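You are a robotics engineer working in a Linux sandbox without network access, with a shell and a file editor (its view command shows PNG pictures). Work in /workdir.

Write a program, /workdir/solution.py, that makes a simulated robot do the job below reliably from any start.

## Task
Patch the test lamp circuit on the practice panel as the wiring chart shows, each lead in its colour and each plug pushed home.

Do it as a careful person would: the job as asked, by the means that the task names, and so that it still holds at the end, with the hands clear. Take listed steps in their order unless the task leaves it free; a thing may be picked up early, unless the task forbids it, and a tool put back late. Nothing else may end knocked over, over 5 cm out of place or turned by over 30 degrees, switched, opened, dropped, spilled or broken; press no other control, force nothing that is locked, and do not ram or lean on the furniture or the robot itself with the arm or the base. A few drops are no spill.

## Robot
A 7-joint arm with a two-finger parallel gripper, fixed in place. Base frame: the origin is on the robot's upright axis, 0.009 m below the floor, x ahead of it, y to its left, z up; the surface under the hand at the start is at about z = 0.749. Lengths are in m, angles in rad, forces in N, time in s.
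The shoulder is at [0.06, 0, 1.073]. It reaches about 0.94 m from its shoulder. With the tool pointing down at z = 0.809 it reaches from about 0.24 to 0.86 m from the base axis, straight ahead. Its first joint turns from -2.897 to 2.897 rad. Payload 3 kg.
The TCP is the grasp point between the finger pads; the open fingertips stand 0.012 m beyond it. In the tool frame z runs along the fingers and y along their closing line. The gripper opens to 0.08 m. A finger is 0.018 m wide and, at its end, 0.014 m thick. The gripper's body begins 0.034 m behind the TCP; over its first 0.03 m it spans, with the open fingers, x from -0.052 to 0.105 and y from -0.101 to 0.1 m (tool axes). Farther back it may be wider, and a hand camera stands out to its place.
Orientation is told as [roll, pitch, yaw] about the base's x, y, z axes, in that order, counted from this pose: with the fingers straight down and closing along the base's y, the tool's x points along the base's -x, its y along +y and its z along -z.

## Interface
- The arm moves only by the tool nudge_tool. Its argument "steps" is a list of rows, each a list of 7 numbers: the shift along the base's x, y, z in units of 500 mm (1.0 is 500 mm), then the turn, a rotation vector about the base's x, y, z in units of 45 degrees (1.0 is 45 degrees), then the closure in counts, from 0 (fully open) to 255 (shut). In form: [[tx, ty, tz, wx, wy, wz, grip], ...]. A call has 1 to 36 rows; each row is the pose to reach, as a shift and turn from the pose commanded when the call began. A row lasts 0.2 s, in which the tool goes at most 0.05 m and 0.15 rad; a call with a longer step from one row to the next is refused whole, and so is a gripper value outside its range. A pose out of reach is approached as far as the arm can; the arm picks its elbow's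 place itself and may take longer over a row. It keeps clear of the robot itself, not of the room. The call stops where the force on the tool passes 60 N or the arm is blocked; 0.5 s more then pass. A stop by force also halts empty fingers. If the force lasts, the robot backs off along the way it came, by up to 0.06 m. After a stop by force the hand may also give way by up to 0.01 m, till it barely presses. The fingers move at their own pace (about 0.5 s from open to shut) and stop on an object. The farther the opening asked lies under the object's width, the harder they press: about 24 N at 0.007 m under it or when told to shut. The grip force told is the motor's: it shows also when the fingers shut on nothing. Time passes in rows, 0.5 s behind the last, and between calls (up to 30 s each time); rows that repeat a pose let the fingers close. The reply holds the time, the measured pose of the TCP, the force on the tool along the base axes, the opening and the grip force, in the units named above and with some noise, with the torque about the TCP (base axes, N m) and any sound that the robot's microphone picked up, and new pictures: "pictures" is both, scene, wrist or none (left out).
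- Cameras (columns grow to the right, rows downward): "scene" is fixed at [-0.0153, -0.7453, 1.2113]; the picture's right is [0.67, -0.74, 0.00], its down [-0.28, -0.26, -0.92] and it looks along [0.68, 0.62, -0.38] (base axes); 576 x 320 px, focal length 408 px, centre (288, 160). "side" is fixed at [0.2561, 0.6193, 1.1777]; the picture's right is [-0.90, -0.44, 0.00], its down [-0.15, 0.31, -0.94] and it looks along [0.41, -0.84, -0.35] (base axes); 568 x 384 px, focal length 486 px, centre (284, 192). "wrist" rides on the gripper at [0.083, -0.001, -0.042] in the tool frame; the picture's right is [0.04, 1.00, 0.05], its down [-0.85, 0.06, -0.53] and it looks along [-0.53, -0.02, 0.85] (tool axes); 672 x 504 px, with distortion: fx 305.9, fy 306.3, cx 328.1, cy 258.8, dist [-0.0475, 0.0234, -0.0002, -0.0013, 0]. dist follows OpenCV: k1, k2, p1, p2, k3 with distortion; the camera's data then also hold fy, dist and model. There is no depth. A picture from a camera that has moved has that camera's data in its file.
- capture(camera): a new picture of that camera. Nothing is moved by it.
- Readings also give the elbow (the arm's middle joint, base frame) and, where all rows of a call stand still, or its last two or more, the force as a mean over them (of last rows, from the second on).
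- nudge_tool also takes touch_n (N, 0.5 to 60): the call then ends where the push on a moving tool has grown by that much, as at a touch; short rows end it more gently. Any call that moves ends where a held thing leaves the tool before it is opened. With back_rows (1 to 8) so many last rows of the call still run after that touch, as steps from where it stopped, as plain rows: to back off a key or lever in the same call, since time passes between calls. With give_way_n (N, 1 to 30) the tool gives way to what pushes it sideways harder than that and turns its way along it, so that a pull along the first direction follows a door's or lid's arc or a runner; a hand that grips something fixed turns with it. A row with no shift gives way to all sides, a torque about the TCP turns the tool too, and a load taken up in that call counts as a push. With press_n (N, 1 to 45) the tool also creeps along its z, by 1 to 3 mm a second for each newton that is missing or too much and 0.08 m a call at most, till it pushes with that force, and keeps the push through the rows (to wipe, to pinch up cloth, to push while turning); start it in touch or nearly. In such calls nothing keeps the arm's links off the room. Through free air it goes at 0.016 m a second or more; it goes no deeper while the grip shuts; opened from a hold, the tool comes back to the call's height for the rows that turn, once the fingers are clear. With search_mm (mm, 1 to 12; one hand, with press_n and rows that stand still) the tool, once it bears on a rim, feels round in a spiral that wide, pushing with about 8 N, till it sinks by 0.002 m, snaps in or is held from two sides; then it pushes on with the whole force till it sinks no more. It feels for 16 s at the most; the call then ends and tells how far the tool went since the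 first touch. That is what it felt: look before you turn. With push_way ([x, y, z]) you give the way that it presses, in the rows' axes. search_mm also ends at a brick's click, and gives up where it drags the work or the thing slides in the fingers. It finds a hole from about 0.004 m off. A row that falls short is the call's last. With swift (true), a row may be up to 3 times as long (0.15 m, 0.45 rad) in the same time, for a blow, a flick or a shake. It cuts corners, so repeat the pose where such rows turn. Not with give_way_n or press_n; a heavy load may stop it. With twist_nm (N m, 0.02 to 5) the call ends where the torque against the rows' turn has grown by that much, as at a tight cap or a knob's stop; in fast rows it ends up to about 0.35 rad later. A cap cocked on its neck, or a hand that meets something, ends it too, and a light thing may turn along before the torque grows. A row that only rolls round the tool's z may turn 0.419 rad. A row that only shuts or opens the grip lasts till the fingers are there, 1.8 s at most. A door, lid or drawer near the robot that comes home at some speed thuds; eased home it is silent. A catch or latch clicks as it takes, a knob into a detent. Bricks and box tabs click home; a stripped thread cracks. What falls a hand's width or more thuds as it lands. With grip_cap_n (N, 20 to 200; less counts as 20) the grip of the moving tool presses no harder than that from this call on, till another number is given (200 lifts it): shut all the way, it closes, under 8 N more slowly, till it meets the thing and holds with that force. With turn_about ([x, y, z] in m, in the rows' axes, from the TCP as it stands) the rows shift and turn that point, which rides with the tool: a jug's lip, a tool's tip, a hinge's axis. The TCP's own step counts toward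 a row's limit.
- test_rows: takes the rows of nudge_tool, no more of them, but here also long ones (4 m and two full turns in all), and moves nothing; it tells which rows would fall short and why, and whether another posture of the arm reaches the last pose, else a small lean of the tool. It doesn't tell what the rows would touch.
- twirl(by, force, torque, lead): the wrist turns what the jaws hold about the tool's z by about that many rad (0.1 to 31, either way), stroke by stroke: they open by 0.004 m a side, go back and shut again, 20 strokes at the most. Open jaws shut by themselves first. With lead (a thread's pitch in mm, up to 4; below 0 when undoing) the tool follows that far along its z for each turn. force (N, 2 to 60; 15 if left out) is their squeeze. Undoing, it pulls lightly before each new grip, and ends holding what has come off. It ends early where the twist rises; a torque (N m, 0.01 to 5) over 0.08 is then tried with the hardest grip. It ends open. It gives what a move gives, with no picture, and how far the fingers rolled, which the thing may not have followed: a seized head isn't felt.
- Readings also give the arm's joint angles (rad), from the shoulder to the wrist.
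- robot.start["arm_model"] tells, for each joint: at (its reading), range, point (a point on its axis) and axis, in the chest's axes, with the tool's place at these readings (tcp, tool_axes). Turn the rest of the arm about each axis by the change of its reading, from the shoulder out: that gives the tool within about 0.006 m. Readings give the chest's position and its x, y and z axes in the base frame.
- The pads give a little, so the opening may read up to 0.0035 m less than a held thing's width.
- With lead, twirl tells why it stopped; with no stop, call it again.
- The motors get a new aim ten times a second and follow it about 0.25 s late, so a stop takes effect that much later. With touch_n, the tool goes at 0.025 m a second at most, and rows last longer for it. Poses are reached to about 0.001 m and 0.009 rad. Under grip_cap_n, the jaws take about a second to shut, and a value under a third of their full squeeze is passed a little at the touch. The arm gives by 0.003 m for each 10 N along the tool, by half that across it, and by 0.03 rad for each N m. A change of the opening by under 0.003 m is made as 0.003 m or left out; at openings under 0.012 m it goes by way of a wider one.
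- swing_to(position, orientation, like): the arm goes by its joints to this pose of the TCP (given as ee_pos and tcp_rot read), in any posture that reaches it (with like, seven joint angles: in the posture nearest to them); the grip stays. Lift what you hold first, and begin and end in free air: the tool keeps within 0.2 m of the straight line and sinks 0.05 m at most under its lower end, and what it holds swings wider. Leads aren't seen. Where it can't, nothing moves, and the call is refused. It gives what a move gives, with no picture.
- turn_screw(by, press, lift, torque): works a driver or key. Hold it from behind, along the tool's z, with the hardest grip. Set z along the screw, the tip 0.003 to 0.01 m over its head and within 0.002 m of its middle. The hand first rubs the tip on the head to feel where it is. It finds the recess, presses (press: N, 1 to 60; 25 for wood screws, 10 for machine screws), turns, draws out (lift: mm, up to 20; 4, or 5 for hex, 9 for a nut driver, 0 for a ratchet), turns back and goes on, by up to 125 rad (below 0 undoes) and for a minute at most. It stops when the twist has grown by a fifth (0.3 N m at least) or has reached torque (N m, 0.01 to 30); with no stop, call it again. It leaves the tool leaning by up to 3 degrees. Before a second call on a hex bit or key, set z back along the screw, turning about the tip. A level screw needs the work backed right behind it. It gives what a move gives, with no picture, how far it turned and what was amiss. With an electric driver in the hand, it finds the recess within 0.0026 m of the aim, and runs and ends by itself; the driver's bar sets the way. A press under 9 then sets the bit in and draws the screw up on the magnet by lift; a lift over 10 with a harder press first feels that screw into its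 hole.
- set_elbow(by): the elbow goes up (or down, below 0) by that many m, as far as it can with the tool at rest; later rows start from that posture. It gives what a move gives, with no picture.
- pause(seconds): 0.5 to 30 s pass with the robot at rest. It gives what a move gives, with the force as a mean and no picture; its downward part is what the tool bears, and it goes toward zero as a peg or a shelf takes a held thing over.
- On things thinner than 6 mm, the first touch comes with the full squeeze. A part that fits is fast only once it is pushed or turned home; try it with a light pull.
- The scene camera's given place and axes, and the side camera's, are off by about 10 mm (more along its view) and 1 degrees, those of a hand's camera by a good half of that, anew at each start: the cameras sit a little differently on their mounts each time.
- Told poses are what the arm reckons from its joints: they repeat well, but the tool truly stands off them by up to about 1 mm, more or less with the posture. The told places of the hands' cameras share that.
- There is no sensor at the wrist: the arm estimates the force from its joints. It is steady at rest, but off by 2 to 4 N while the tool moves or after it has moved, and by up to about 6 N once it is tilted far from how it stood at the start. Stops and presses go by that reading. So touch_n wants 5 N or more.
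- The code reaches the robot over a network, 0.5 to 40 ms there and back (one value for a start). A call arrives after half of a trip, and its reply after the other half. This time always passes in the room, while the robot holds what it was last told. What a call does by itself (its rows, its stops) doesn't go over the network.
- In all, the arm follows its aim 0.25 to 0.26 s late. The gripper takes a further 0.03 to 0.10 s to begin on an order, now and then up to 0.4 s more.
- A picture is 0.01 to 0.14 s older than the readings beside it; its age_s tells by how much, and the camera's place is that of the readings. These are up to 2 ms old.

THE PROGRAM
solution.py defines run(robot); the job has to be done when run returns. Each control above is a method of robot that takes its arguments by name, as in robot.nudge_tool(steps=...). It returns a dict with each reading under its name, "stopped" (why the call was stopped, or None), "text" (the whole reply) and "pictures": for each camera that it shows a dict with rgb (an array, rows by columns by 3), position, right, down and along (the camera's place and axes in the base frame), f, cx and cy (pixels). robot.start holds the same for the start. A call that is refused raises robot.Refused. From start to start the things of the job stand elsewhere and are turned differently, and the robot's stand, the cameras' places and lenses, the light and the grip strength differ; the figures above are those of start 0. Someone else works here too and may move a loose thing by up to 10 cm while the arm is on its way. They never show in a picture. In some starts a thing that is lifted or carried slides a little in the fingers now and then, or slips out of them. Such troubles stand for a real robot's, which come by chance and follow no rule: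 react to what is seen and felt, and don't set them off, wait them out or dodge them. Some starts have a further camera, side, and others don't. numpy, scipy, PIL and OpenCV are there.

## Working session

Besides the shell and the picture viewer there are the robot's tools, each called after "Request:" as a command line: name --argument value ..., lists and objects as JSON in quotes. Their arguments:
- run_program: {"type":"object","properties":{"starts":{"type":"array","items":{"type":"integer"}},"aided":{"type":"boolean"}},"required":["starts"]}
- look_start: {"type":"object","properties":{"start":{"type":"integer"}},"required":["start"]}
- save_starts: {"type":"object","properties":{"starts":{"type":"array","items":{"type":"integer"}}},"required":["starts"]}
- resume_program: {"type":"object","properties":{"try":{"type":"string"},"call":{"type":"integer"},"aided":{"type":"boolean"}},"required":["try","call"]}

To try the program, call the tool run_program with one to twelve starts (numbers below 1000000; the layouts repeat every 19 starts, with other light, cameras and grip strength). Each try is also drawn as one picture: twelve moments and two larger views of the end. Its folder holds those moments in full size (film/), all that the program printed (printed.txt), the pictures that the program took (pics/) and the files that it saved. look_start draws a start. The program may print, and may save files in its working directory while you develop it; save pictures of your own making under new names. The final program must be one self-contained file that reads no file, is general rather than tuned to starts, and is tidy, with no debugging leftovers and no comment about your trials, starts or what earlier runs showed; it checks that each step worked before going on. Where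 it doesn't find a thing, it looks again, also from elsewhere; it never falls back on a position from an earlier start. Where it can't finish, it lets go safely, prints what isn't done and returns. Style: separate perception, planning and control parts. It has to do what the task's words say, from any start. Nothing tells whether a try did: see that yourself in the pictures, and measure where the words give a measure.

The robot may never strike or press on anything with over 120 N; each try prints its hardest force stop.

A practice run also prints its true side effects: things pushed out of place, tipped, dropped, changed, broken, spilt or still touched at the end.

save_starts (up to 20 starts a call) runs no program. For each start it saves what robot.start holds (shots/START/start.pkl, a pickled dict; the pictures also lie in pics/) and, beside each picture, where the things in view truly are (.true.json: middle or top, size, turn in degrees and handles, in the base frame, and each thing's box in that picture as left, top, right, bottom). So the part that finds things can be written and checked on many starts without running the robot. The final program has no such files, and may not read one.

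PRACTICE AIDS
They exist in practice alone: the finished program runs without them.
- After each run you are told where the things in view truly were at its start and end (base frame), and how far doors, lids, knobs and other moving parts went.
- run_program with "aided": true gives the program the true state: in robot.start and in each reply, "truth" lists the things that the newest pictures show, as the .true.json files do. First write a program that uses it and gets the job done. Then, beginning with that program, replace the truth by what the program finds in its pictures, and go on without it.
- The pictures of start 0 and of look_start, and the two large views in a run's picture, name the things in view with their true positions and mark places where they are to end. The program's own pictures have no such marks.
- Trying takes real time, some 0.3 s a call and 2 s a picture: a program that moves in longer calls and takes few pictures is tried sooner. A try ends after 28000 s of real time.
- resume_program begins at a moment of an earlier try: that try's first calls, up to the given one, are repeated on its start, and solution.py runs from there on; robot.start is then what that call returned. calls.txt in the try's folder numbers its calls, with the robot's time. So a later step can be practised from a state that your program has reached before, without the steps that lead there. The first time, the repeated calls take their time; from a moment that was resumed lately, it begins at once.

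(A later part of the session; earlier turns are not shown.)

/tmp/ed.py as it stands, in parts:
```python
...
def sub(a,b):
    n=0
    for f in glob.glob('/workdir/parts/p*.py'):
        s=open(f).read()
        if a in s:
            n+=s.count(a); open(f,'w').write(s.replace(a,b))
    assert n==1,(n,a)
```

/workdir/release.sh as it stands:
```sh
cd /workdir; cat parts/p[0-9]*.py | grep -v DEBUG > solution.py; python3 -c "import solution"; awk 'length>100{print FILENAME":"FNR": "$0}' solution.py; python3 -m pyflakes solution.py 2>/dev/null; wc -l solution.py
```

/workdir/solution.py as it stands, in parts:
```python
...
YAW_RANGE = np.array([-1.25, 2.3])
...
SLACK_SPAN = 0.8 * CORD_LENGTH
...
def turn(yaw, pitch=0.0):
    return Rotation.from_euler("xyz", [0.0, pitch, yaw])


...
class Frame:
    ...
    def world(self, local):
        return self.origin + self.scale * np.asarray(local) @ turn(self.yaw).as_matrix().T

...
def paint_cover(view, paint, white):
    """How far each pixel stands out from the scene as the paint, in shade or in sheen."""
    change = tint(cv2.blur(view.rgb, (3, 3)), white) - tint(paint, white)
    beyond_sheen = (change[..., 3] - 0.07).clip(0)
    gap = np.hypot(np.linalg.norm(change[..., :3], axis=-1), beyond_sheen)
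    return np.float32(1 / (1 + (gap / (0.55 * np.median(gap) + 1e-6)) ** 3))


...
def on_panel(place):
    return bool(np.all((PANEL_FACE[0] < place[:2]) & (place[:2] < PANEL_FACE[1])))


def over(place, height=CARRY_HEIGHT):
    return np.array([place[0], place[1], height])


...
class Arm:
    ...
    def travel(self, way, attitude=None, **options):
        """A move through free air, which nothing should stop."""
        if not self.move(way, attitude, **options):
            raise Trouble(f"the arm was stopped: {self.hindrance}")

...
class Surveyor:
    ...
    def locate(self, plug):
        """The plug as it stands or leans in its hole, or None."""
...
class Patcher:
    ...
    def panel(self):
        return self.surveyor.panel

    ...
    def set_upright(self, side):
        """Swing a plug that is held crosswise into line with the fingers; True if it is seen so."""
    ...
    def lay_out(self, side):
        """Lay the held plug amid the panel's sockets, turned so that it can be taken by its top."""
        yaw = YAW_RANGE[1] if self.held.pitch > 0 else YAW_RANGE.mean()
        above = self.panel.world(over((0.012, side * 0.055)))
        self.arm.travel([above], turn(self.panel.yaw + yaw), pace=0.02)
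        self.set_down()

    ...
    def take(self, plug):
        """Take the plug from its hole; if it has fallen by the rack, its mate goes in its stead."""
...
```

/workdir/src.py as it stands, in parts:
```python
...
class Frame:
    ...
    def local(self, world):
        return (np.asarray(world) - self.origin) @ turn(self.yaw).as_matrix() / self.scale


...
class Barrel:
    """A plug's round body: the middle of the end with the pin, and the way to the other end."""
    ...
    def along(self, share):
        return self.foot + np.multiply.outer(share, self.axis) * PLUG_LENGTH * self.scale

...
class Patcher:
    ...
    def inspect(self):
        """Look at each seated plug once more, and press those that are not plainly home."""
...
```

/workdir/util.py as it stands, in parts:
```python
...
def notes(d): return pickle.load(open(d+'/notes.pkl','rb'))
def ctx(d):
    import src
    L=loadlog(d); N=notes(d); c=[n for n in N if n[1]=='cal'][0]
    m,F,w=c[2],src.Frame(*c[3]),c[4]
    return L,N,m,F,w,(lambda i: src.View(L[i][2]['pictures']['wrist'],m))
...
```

Request:
run_program --starts '[53,54,55,56,57,58,59,60,61,62]' --aided true

```text
start 53: the program ran to its end; ended at 248 s after 107 calls; force stops 0; side effects: none; picture: runs/018_start53/film.png
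truly, at the start (base frame, m): red patch lead middle [0.588, 0.267, 0.773]; red patch plug middle [0.499, 0.245, 0.789], turned -86.0 degrees; red patch plug middle [0.495, 0.285, 0.789], turned -86.0 degrees; red patch lead middle [0.64, -0.248, 0.773]; red patch plug middle [0.548, -0.244, 0.789], turned -82.0 degrees; red patch plug middle [0.552, -0.284, 0.789], turned -83.0 degrees; yellow patch lead middle [0.594, 0.202, 0.773]; yellow patch plug middle [0.507, 0.166, 0.789], turned -82.0 degrees; yellow patch plug middle [0.503, 0.206, 0.789], turned -82.0 degrees; yellow patch lead middle [0.657, -0.413, 0.773]; yellow patch plug middle [0.564, -0.402, 0.789], turned -84.0 degrees; yellow patch plug middle [0.568, -0.442, 0.789], turned -84.0 degrees; blue patch lead middle [0.647, -0.325, 0.773]; blue patch plug middle [0.556, -0.323, 0.789], turned -83.0 degrees; blue patch plug middle [0.56, -0.363, 0.789], turned -82.0 degrees; black patch lead middle [0.579, 0.36, 0.773]
truly, at the end (base frame, m): red patch lead middle [0.588, 0.267, 0.773]; red patch plug middle [0.499, 0.245, 0.789], turned -86.0 degrees; red patch plug middle [0.495, 0.285, 0.789], turned -86.0 degrees; red patch lead middle [0.685, -0.154, 0.812]; red patch plug middle [0.59, -0.22, 0.771], turned -136.0 degrees; red patch plug middle [0.665, -0.049, 0.812], turned -93.0 degrees; yellow patch lead middle [0.594, 0.202, 0.773]; yellow patch plug middle [0.507, 0.166, 0.789], turned -82.0 degrees; yellow patch plug middle [0.503, 0.206, 0.789], turned -82.0 degrees; yellow patch lead middle [0.657, -0.413, 0.773]; yellow patch plug middle [0.564, -0.402, 0.789], turned -84.0 degrees; yellow patch plug middle [0.568, -0.442, 0.789], turned -84.0 degrees; blue patch lead middle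 [0.647, -0.325, 0.773]; blue patch plug middle [0.556, -0.323, 0.789], turned -83.0 degrees; blue patch plug middle [0.56, -0.363, 0.789], turned -82.0 degrees; black patch lead middle [0.579, 0.36, 0.773]
[17] drop 0 0.04 red
[17] With a red plug: injected.
[54] With a red plug: there is no room for the fingers where the plug lies.
[70] With a red plug: there is no room for the fingers where the plug lies.
[86] With a red plug: there is no room for the fingers where the plug lies.
[102] With a red plug: there is no room for the fingers where the plug lies.

start 54: the program ran to its end; ended at 1093 s after 395 calls; force stops 1, the hardest at 67 N; side effects: none; picture: runs/018_start54/film.png
truly, at the start (base frame, m): red patch lead middle [0.649, 0.127, 0.764]; red patch plug middle [0.555, 0.114, 0.78], turned -97.0 degrees; red patch plug middle [0.561, 0.153, 0.78], turned -97.0 degrees; red patch lead middle [0.567, -0.416, 0.764]; red patch plug middle [0.48, -0.376, 0.78], turned -100.0 degrees; red patch plug middle [0.474, -0.416, 0.78], turned -101.0 degrees; yellow patch lead middle [0.634, 0.034, 0.764]; yellow patch plug middle [0.543, 0.035, 0.78], turned -101.0 degrees; yellow patch plug middle [0.549, 0.074, 0.78], turned -100.0 degrees; yellow patch lead middle [0.542, -0.575, 0.764]; yellow patch plug middle [0.456, -0.534, 0.78], turned -100.0 degrees; yellow patch plug middle [0.45, -0.574, 0.78], turned -101.0 degrees; blue patch lead middle [0.554, -0.495, 0.764]; blue patch plug middle [0.468, -0.455, 0.78], turned -100.0 degrees; blue patch plug middle [0.462, -0.495, 0.78], turned -101.0 degrees; black patch lead middle [0.66, 0.199, 0.764]
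truly, at the end (base frame, m): red patch lead middle [0.649, 0.126, 0.764]; red patch plug middle [0.555, 0.114, 0.78], turned -97.0 degrees; red patch plug middle [0.561, 0.153, 0.78], turned -98.0 degrees; red patch lead middle [0.725, -0.266, 0.802]; red patch plug middle [0.643, -0.215, 0.803], turned -101.0 degrees; red patch plug middle [0.633, -0.276, 0.803], turned -60.0 degrees; yellow patch lead middle [0.635, 0.036, 0.764]; yellow patch plug middle [0.543, 0.035, 0.78], turned -101.0 degrees; yellow patch plug middle [0.549, 0.074, 0.78], turned -101.0 degrees; yellow patch lead middle [0.542, -0.575, 0.764]; yellow patch plug middle [0.456, -0.534, 0.78], turned -100.0 degrees; yellow patch plug middle [0.45, -0.574, 0.78], turned -101.0 degrees; blue patch lead middle [0.554, -0.495, 0.764]; blue patch plug middle [0.468, -0.455, 0.78], turned -100.0 degrees; blue patch plug middle [0.462, -0.495, 0.78], turned -101.0 degrees; black patch lead middle [0.66, 0.026, 0.781]
[56] drop 2 0.09 black
[56] With a black plug: injected.
[159] With a black plug: the plug was not found.
[236] With a black plug: the plug was not found.
[313] With a black plug: the plug was not found.
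[390] With a black plug: the plug was not found.

start 55: the program ran to its end; ended at 594 s after 297 calls; force stops 0; side effects: none; picture: runs/018_start55/film.png
truly, at the start (base frame, m): red patch lead middle [0.685, 0.069, 0.757]; red patch plug middle [0.595, 0.08, 0.772], turned -104.0 degrees; red patch plug middle [0.603, 0.117, 0.772], turned -105.0 degrees; red patch lead middle [0.586, -0.398, 0.758]; red patch plug middle [0.499, -0.37, 0.772], turned -99.0 degrees; red patch plug middle [0.491, -0.407, 0.772], turned -100.0 degrees; yellow patch lead middle [0.67, 0.0, 0.758]; yellow patch plug middle [0.58, 0.008, 0.772], turned -104.0 degrees; yellow patch plug middle [0.588, 0.044, 0.772], turned -104.0 degrees; yellow patch lead middle [0.554, -0.545, 0.758]; yellow patch plug middle [0.468, -0.516, 0.772], turned -99.0 degrees; yellow patch plug middle [0.46, -0.552, 0.772], turned -101.0 degrees; blue patch lead middle [0.57, -0.473, 0.758]; blue patch plug middle [0.483, -0.443, 0.772], turned -100.0 degrees; blue patch plug middle [0.476, -0.48, 0.772], turned -100.0 degrees; black patch lead middle [0.705, 0.159, 0.758]
truly, at the end (base frame, m): red patch lead middle [0.744, -0.161, 0.818]; red patch plug middle [0.668, -0.186, 0.794], turned -141.0 degrees; red patch plug middle [0.68, -0.13, 0.794], turned -112.0 degrees; red patch lead middle [0.742, -0.274, 0.792]; red patch plug middle [0.659, -0.23, 0.794], turned -96.0 degrees; red patch plug middle [0.647, -0.286, 0.794], turned -74.0 degrees; yellow patch lead middle [0.625, -0.286, 0.802]; yellow patch plug middle [0.558, -0.267, 0.794], turned 178.0 degrees; yellow patch plug middle [0.57, -0.211, 0.794], turned -109.0 degrees; yellow patch lead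 middle [0.641, -0.359, 0.787]; yellow patch plug middle [0.637, -0.33, 0.794], turned -49.0 degrees; yellow patch plug middle [0.549, -0.311, 0.794], turned -99.0 degrees; blue patch lead middle [0.669, -0.142, 0.798]; blue patch plug middle [0.591, -0.111, 0.794], turned -55.0 degrees; blue patch plug middle [0.579, -0.167, 0.794], turned -75.0 degrees; black patch lead middle [0.705, -0.062, 0.787]
[17] drop 0 0.01 red
[17] With a red plug: injected.
[189] drop 9 0.48 yellow
[189] With a yellow plug: injected.
[297] All leads are patched and home.

start 56: the program ran to its end; ended at 452 s after 229 calls; force stops 0; side effects: pp yellow1 a was dropped, not set down; picture: runs/018_start56/film.png
truly, at the start (base frame, m): red patch lead middle [0.702, 0.101, 0.769]; red patch plug middle [0.611, 0.11, 0.785], turned -105.0 degrees; red patch plug middle [0.619, 0.148, 0.785], turned -104.0 degrees; red patch lead middle [0.592, -0.396, 0.769]; red patch plug middle [0.507, -0.358, 0.785], turned -102.0 degrees; red patch plug middle [0.499, -0.396, 0.785], turned -103.0 degrees; yellow patch lead middle [0.685, 0.027, 0.769]; yellow patch plug middle [0.594, 0.035, 0.785], turned -105.0 degrees; yellow patch plug middle [0.603, 0.072, 0.785], turned -104.0 degrees; yellow patch lead middle [0.56, -0.54, 0.769]; yellow patch plug middle [0.474, -0.509, 0.785], turned -100.0 degrees; yellow patch plug middle [0.466, -0.547, 0.785], turned -101.0 degrees; blue patch lead middle [0.577, -0.465, 0.769]; blue patch plug middle [0.491, -0.433, 0.785], turned -101.0 degrees; blue patch plug middle [0.482, -0.471, 0.785], turned -101.0 degrees; black patch lead middle [0.721, 0.185, 0.769]
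truly, at the end (base frame, m): red patch lead middle [0.686, -0.154, 0.81]; red patch plug middle [0.685, -0.168, 0.807], turned -137.0 degrees; red patch plug middle [0.698, -0.109, 0.807], turned -106.0 degrees; red patch lead middle [0.748, -0.279, 0.797]; red patch plug middle [0.675, -0.213, 0.807], turned -103.0 degrees; red patch plug middle [0.662, -0.271, 0.807], turned -78.0 degrees; yellow patch lead middle [0.653, -0.107, 0.814]; yellow patch plug middle [0.591, -0.017, 0.777], turned -9.0 degrees; yellow patch plug middle [0.583, -0.192, 0.807], turned -106.0 degrees; yellow patch lead middle [0.648, -0.348, 0.796]; yellow patch plug middle [0.652, -0.317, 0.807], turned -68.0 degrees; yellow patch plug middle [0.56, -0.296, 0.807], turned -101.0 degrees; blue patch lead middle [0.577, -0.462, 0.769]; blue patch plug middle [0.491, -0.433, 0.785], turned -100.0 degrees; blue patch plug middle [0.482, -0.471, 0.785], turned -100.0 degrees; black patch lead middle [0.714, -0.03, 0.794]
[176] drop 9 0.07 yellow
[176] With a yellow plug: injected.
[192] With a yellow plug: there is no room for the fingers where the plug lies.
[208] With a yellow plug: there is no room for the fingers where the plug lies.
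[224] With a yellow plug: there is no room for the fingers where the plug lies.

start 57: the program ran to its end; ended at 467 s after 256 calls; force stops 0; side effects: none; picture: runs/018_start57/film.png
truly, at the start (base frame, m): red patch lead middle [0.685, 0.121, 0.776]; red patch plug middle [0.594, 0.123, 0.791], turned -100.0 degrees; red patch plug middle [0.6, 0.162, 0.791], turned -101.0 degrees; red patch lead middle [0.606, -0.398, 0.776]; red patch plug middle [0.52, -0.358, 0.791], turned -100.0 degrees; red patch plug middle [0.514, -0.396, 0.791], turned -101.0 degrees; yellow patch lead middle [0.674, 0.044, 0.776]; yellow patch plug middle [0.582, 0.046, 0.791], turned -101.0 degrees; yellow patch plug middle [0.588, 0.085, 0.791], turned -101.0 degrees; yellow patch lead middle [0.584, -0.539, 0.776]; yellow patch plug middle [0.496, -0.513, 0.791], turned -97.0 degrees; yellow patch plug middle [0.49, -0.552, 0.791], turned -97.0 degrees; blue patch lead middle [0.595, -0.468, 0.776]; blue patch plug middle [0.508, -0.435, 0.791], turned -99.0 degrees; blue patch plug middle [0.502, -0.474, 0.791], turned -99.0 degrees; black patch lead middle [0.7, 0.214, 0.776]
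truly, at the end (base frame, m): red patch lead middle [0.771, -0.128, 0.809]; red patch plug middle [0.687, -0.153, 0.814], turned -137.0 degrees; red patch plug middle [0.697, -0.093, 0.814], turned -104.0 degrees; red patch lead middle [0.759, -0.26, 0.807]; red patch plug middle [0.68, -0.2, 0.814], turned -101.0 degrees; red patch plug middle [0.671, -0.26, 0.814], turned -71.0 degrees; yellow patch lead middle [0.664, -0.234, 0.815]; yellow patch plug middle [0.576, -0.245, 0.814], turned -122.0 degrees; yellow patch plug middle [0.585, -0.185, 0.814], turned -102.0 degrees; yellow patch lead middle [0.66, -0.338, 0.802]; yellow patch plug middle [0.664, -0.306, 0.814], turned -60.0 degrees; yellow patch plug middle [0.569, -0.292, 0.814], turned -97.0 degrees; blue patch lead middle [0.681, -0.116, 0.813]; blue patch plug middle [0.601, -0.078, 0.814], turned -71.0 degrees; blue patch plug middle [0.592, -0.138, 0.814], turned -79.0 degrees; black patch lead middle [0.709, -0.017, 0.802]
[256] All leads are patched and home.

start 58: the program ran to its end; ended at 501 s after 208 calls; force stops 0; side effects: none; picture: runs/018_start58/film.png
truly, at the start (base frame, m): red patch lead middle [0.601, 0.383, 0.757]; red patch plug middle [0.52, 0.336, 0.772], turned -75.0 degrees; red patch plug middle [0.51, 0.373, 0.772], turned -74.0 degrees; red patch lead middle [0.726, -0.122, 0.757]; red patch plug middle [0.632, -0.119, 0.772], turned -77.0 degrees; red patch plug middle [0.641, -0.156, 0.772], turned -78.0 degrees; yellow patch lead middle [0.618, 0.312, 0.757]; yellow patch plug middle [0.538, 0.263, 0.772], turned -74.0 degrees; yellow patch plug middle [0.529, 0.299, 0.772], turned -74.0 degrees; yellow patch lead middle [0.759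, -0.255, 0.757]; yellow patch plug middle [0.668, -0.266, 0.772], turned -74.0 degrees; yellow patch plug middle [0.677, -0.302, 0.772], turned -75.0 degrees; blue patch lead middle [0.744, -0.196, 0.757]; blue patch plug middle [0.65, -0.192, 0.772], turned -78.0 degrees; blue patch plug middle [0.659, -0.229, 0.772], turned -78.0 degrees; black patch lead middle [0.587, 0.442, 0.757]
truly, at the end (base frame, m): red patch lead middle [0.601, 0.383, 0.757]; red patch plug middle [0.52, 0.336, 0.772], turned -75.0 degrees; red patch plug middle [0.51, 0.373, 0.772], turned -74.0 degrees; red patch lead middle [0.781, 0.019, 0.791]; red patch plug middle [0.716, 0.081, 0.793], turned -79.0 degrees; red patch plug middle [0.683, 0.033, 0.792], turned 163.0 degrees; yellow patch lead middle [0.618, 0.312, 0.757]; yellow patch plug middle [0.538, 0.263, 0.772], turned -74.0 degrees; yellow patch plug middle [0.529, 0.299, 0.772], turned -74.0 degrees; yellow patch lead middle [0.759, -0.255, 0.757]; yellow patch plug middle [0.668, -0.266, 0.772], turned -74.0 degrees; yellow patch plug middle [0.677, -0.302, 0.772], turned -75.0 degrees; blue patch lead middle [0.744, -0.196, 0.757]; blue patch plug middle [0.65, -0.192, 0.772], turned -78.0 degrees; blue patch plug middle [0.659, -0.229, 0.772], turned -78.0 degrees; black patch lead middle [0.587, 0.442, 0.757]
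[35] drop 1 0.21 red
[35] With a red plug: injected.
[93] With a red plug: the plug could not be set upright.
[148] With a red plug: the plug could not be set upright.
[204] With a red plug: the plug could not be set upright.

start 59: the program ran to its end; ended at 548 s after 281 calls; force stops 0; side effects: pp blue1 a was dropped, not set down; picture: runs/018_start59/film.png
truly, at the start (base frame, m): red patch lead middle [0.666, 0.244, 0.766]; red patch plug middle [0.575, 0.217, 0.782], turned -88.0 degrees; red patch plug middle [0.575, 0.256, 0.782], turned -88.0 degrees; red patch lead middle [0.669, -0.294, 0.766]; red patch plug middle [0.578, -0.267, 0.782], turned -91.0 degrees; red patch plug middle [0.578, -0.306, 0.782], turned -92.0 degrees; yellow patch lead middle [0.666, 0.152, 0.766]; yellow patch plug middle [0.575, 0.139, 0.782], turned -92.0 degrees; yellow patch plug middle [0.575, 0.178, 0.782], turned -91.0 degrees; yellow patch lead middle [0.67, -0.442, 0.766]; yellow patch plug middle [0.579, -0.423, 0.782], turned -90.0 degrees; yellow patch plug middle [0.579, -0.462, 0.782], turned -90.0 degrees; blue patch lead middle [0.669, -0.356, 0.766]; blue patch plug middle [0.578, -0.345, 0.782], turned -88.0 degrees; blue patch plug middle [0.579, -0.384, 0.782], turned -88.0 degrees; black patch lead middle [0.666, 0.322, 0.766]
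truly, at the end (base frame, m): red patch lead middle [0.674, -0.057, 0.802]; red patch plug middle [0.709, 0.02, 0.804], turned -129.0 degrees; red patch plug middle [0.71, -0.041, 0.808], turned 174.0 degrees; red patch lead middle [0.799, -0.128, 0.8]; red patch plug middle [0.71, -0.088, 0.804], turned -92.0 degrees; red patch plug middle [0.71, -0.148, 0.804], turned -61.0 degrees; yellow patch lead middle [0.699, -0.128, 0.81]; yellow patch plug middle [0.615, -0.149, 0.804], turned -116.0 degrees; yellow patch plug middle [0.614, -0.088, 0.804], turned -92.0 degrees; yellow patch lead middle [0.716, -0.221, 0.795]; yellow patch plug middle [0.71, -0.195, 0.804], turned -47.0 degrees; yellow patch plug middle [0.615, -0.195, 0.804], turned -88.0 degrees; blue patch lead middle [0.646, -0.323, 0.766]; blue patch plug middle [0.559, -0.359, 0.769], turned -43.0 degrees; blue patch plug middle [0.577, -0.267, 0.782], turned -125.0 degrees; black patch lead middle [0.709, 0.099, 0.793]
[122] drop 6 0.41 red
[122] With a red plug: injected.
[236] drop 10 0.04 blue
[236] With a blue plug: injected.
[274] With a blue plug: the cord would be pulled taut.
[275] With a blue plug: the cord would be pulled taut.
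[276] With a blue plug: the cord would be pulled taut.
[277] With a blue plug: the cord would be pulled taut.

start 60: the program ran to its end; ended at 420 s after 184 calls; force stops 0; side effects: none; picture: runs/018_start60/film.png
truly, at the start (base frame, m): red patch lead middle [0.455, 0.546, 0.763]; red patch plug middle [0.384, 0.489, 0.778], turned -61.0 degrees; red patch plug middle [0.364, 0.522, 0.778], turned -60.0 degrees; red patch lead middle [0.722, 0.11, 0.763]; red patch plug middle [0.631, 0.085, 0.778], turned -60.0 degrees; red patch plug middle [0.65, 0.052, 0.778], turned -61.0 degrees; yellow patch lead middle [0.487, 0.494, 0.763]; yellow patch plug middle [0.424, 0.424, 0.778], turned -57.0 degrees; yellow patch plug middle [0.403, 0.457, 0.778], turned -57.0 degrees; yellow patch lead middle [0.794, -0.008, 0.763]; yellow patch plug middle [0.71, -0.046, 0.778], turned -56.0 degrees; yellow patch plug middle [0.73, -0.078, 0.778], turned -57.0 degrees; blue patch lead middle [0.761, 0.045, 0.763]; blue patch plug middle [0.67, 0.02, 0.778], turned -60.0 degrees; blue patch plug middle [0.69, -0.013, 0.778], turned -61.0 degrees; black patch lead middle [0.415, 0.612, 0.763]
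truly, at the end (base frame, m): red patch lead middle [0.448, 0.559, 0.763]; red patch plug middle [0.375, 0.504, 0.778], turned -64.0 degrees; red patch plug middle [0.356, 0.537, 0.778], turned -62.0 degrees; red patch lead middle [0.738, 0.333, 0.796]; red patch plug middle [0.642, 0.319, 0.8], turned -61.0 degrees; red patch plug middle [0.673, 0.268, 0.8], turned -27.0 degrees; yellow patch lead middle [0.479, 0.508, 0.763]; yellow patch plug middle [0.416, 0.439, 0.778], turned -55.0 degrees; yellow patch plug middle [0.395, 0.471, 0.778], turned -54.0 degrees; yellow patch lead middle [0.641, 0.265, 0.803]; yellow patch plug middle [0.611, 0.245, 0.802], turned 141.0 degrees; yellow patch plug middle [0.616, 0.181, 0.8], turned -57.0 degrees; blue patch lead middle [0.753, 0.057, 0.763]; blue patch plug middle [0.662, 0.034, 0.778], turned -63.0 degrees; blue patch plug middle [0.681, 0.001, 0.778], turned -64.0 degrees; black patch lead middle [0.408, 0.625, 0.763]
[74] drop 3 0.21 yellow
[74] With a yellow plug: injected.
[93] With a yellow plug: the plug is not between the fingers.
[113] With a yellow plug: the plug is not between the fingers.
[179] With a yellow plug: the plug is not between the fingers.

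start 61: the program ran to its end; ended at 863 s after 365 calls; force stops 0; side effects: pp red1 a was dropped, not set down; picture: runs/018_start61/film.png
truly, at the start (base frame, m): red patch lead middle [0.688, 0.18, 0.763]; red patch plug middle [0.596, 0.179, 0.779], turned -100.0 degrees; red patch plug middle [0.601, 0.218, 0.779], turned -100.0 degrees; red patch lead middle [0.618, -0.336, 0.763]; red patch plug middle [0.53, -0.305, 0.779], turned -98.0 degrees; red patch plug middle [0.524, -0.343, 0.779], turned -98.0 degrees; yellow patch lead middle [0.677, 0.101, 0.763]; yellow patch plug middle [0.585, 0.101, 0.779], turned -100.0 degrees; yellow patch plug middle [0.591, 0.14, 0.779], turned -99.0 degrees; yellow patch lead middle [0.596, -0.492, 0.763]; yellow patch plug middle [0.508, -0.461, 0.779], turned -98.0 degrees; yellow patch plug middle [0.503, -0.5, 0.779], turned -98.0 degrees; blue patch lead middle [0.607, -0.414, 0.763]; blue patch plug middle [0.519, -0.383, 0.779], turned -98.0 degrees; blue patch plug middle [0.514, -0.422, 0.779], turned -98.0 degrees; black patch lead middle [0.7, 0.271, 0.763]
truly, at the end (base frame, m): red patch lead middle [0.727, 0.055, 0.781]; red patch plug middle [0.621, 0.114, 0.761], turned 139.0 degrees; red patch plug middle [0.703, -0.035, 0.802], turned -102.0 degrees; red patch lead middle [0.737, -0.237, 0.802]; red patch plug middle [0.688, -0.142, 0.802], turned -101.0 degrees; red patch plug middle [0.679, -0.203, 0.802], turned -178.0 degrees; yellow patch lead middle [0.677, 0.101, 0.763]; yellow patch plug middle [0.586, 0.101, 0.779], turned -103.0 degrees; yellow patch plug middle [0.591, 0.14, 0.779], turned -101.0 degrees; yellow patch lead middle [0.675, -0.276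, 0.794]; yellow patch plug middle [0.673, -0.25, 0.802], turned -44.0 degrees; yellow patch plug middle [0.577, -0.236, 0.802], turned -96.0 degrees; blue patch lead middle [0.607, -0.414, 0.763]; blue patch plug middle [0.519, -0.383, 0.779], turned -98.0 degrees; blue patch plug middle [0.513, -0.422, 0.779], turned -96.0 degrees; black patch lead middle [0.719, 0.037, 0.794]
[39] drop 1 0.03 red
[39] With a red plug: injected.
[188] drop 7 0.17 red
[188] With a red plug: injected.
[255] With a red plug: the plug was not found.
[293] With a red plug: the fingers met something on the way to the plug.
[360] With a red plug: the plug was not found.

start 62: the program ran to its end; ended at 448 s after 184 calls; force stops 0; side effects: pp yellow2 a was dropped, not set down; picture: runs/018_start62/film.png
truly, at the start (base frame, m): red patch lead middle [0.562, 0.414, 0.772]; red patch plug middle [0.481, 0.367, 0.787], turned -74.0 degrees; red patch plug middle [0.471, 0.403, 0.787], turned -74.0 degrees; red patch lead middle [0.686, -0.083, 0.772]; red patch plug middle [0.592, -0.08, 0.787], turned -78.0 degrees; red patch plug middle [0.6, -0.116, 0.787], turned -78.0 degrees; yellow patch lead middle [0.579, 0.343, 0.772]; yellow patch plug middle [0.499, 0.295, 0.787], turned -75.0 degrees; yellow patch plug middle [0.489, 0.331, 0.787], turned -73.0 degrees; yellow patch lead middle [0.718, -0.213, 0.772]; yellow patch plug middle [0.627, -0.224, 0.787], turned -74.0 degrees; yellow patch plug middle [0.637, -0.26, 0.787], turned -74.0 degrees; blue patch lead middle [0.7, -0.141, 0.772]; blue patch plug middle [0.609, -0.152, 0.787], turned -74.0 degrees; blue patch plug middle [0.619, -0.188, 0.787], turned -74.0 degrees; black patch lead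 middle [0.548, 0.472, 0.772]
truly, at the end (base frame, m): red patch lead middle [0.562, 0.414, 0.772]; red patch plug middle [0.481, 0.367, 0.787], turned -74.0 degrees; red patch plug middle [0.471, 0.403, 0.787], turned -74.0 degrees; red patch lead middle [0.77, 0.102, 0.804]; red patch plug middle [0.674, 0.117, 0.808], turned -78.0 degrees; red patch plug middle [0.688, 0.061, 0.808], turned -47.0 degrees; yellow patch lead middle [0.579, 0.343, 0.772]; yellow patch plug middle [0.499, 0.295, 0.787], turned -75.0 degrees; yellow patch plug middle [0.489, 0.331, 0.787], turned -73.0 degrees; yellow patch lead middle [0.692, -0.064, 0.785]; yellow patch plug middle [0.645, -0.168, 0.775], turned -23.0 degrees; yellow patch plug middle [0.61, -0.005, 0.808], turned -74.0 degrees; blue patch lead middle [0.697, -0.14, 0.771]; blue patch plug middle [0.61, -0.153, 0.787], turned -88.0 degrees; blue patch plug middle [0.619, -0.188, 0.787], turned -70.0 degrees; black patch lead middle [0.548, 0.472, 0.772]
[75] drop 3 0.1 yellow
[75] With a yellow plug: injected.
[94] With a yellow plug: the fingers met something on the way to the plug.
[136] With a yellow plug: the fingers met something on the way to the plug.
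[179] With a yellow plug: the plug is not between the fingers.
```

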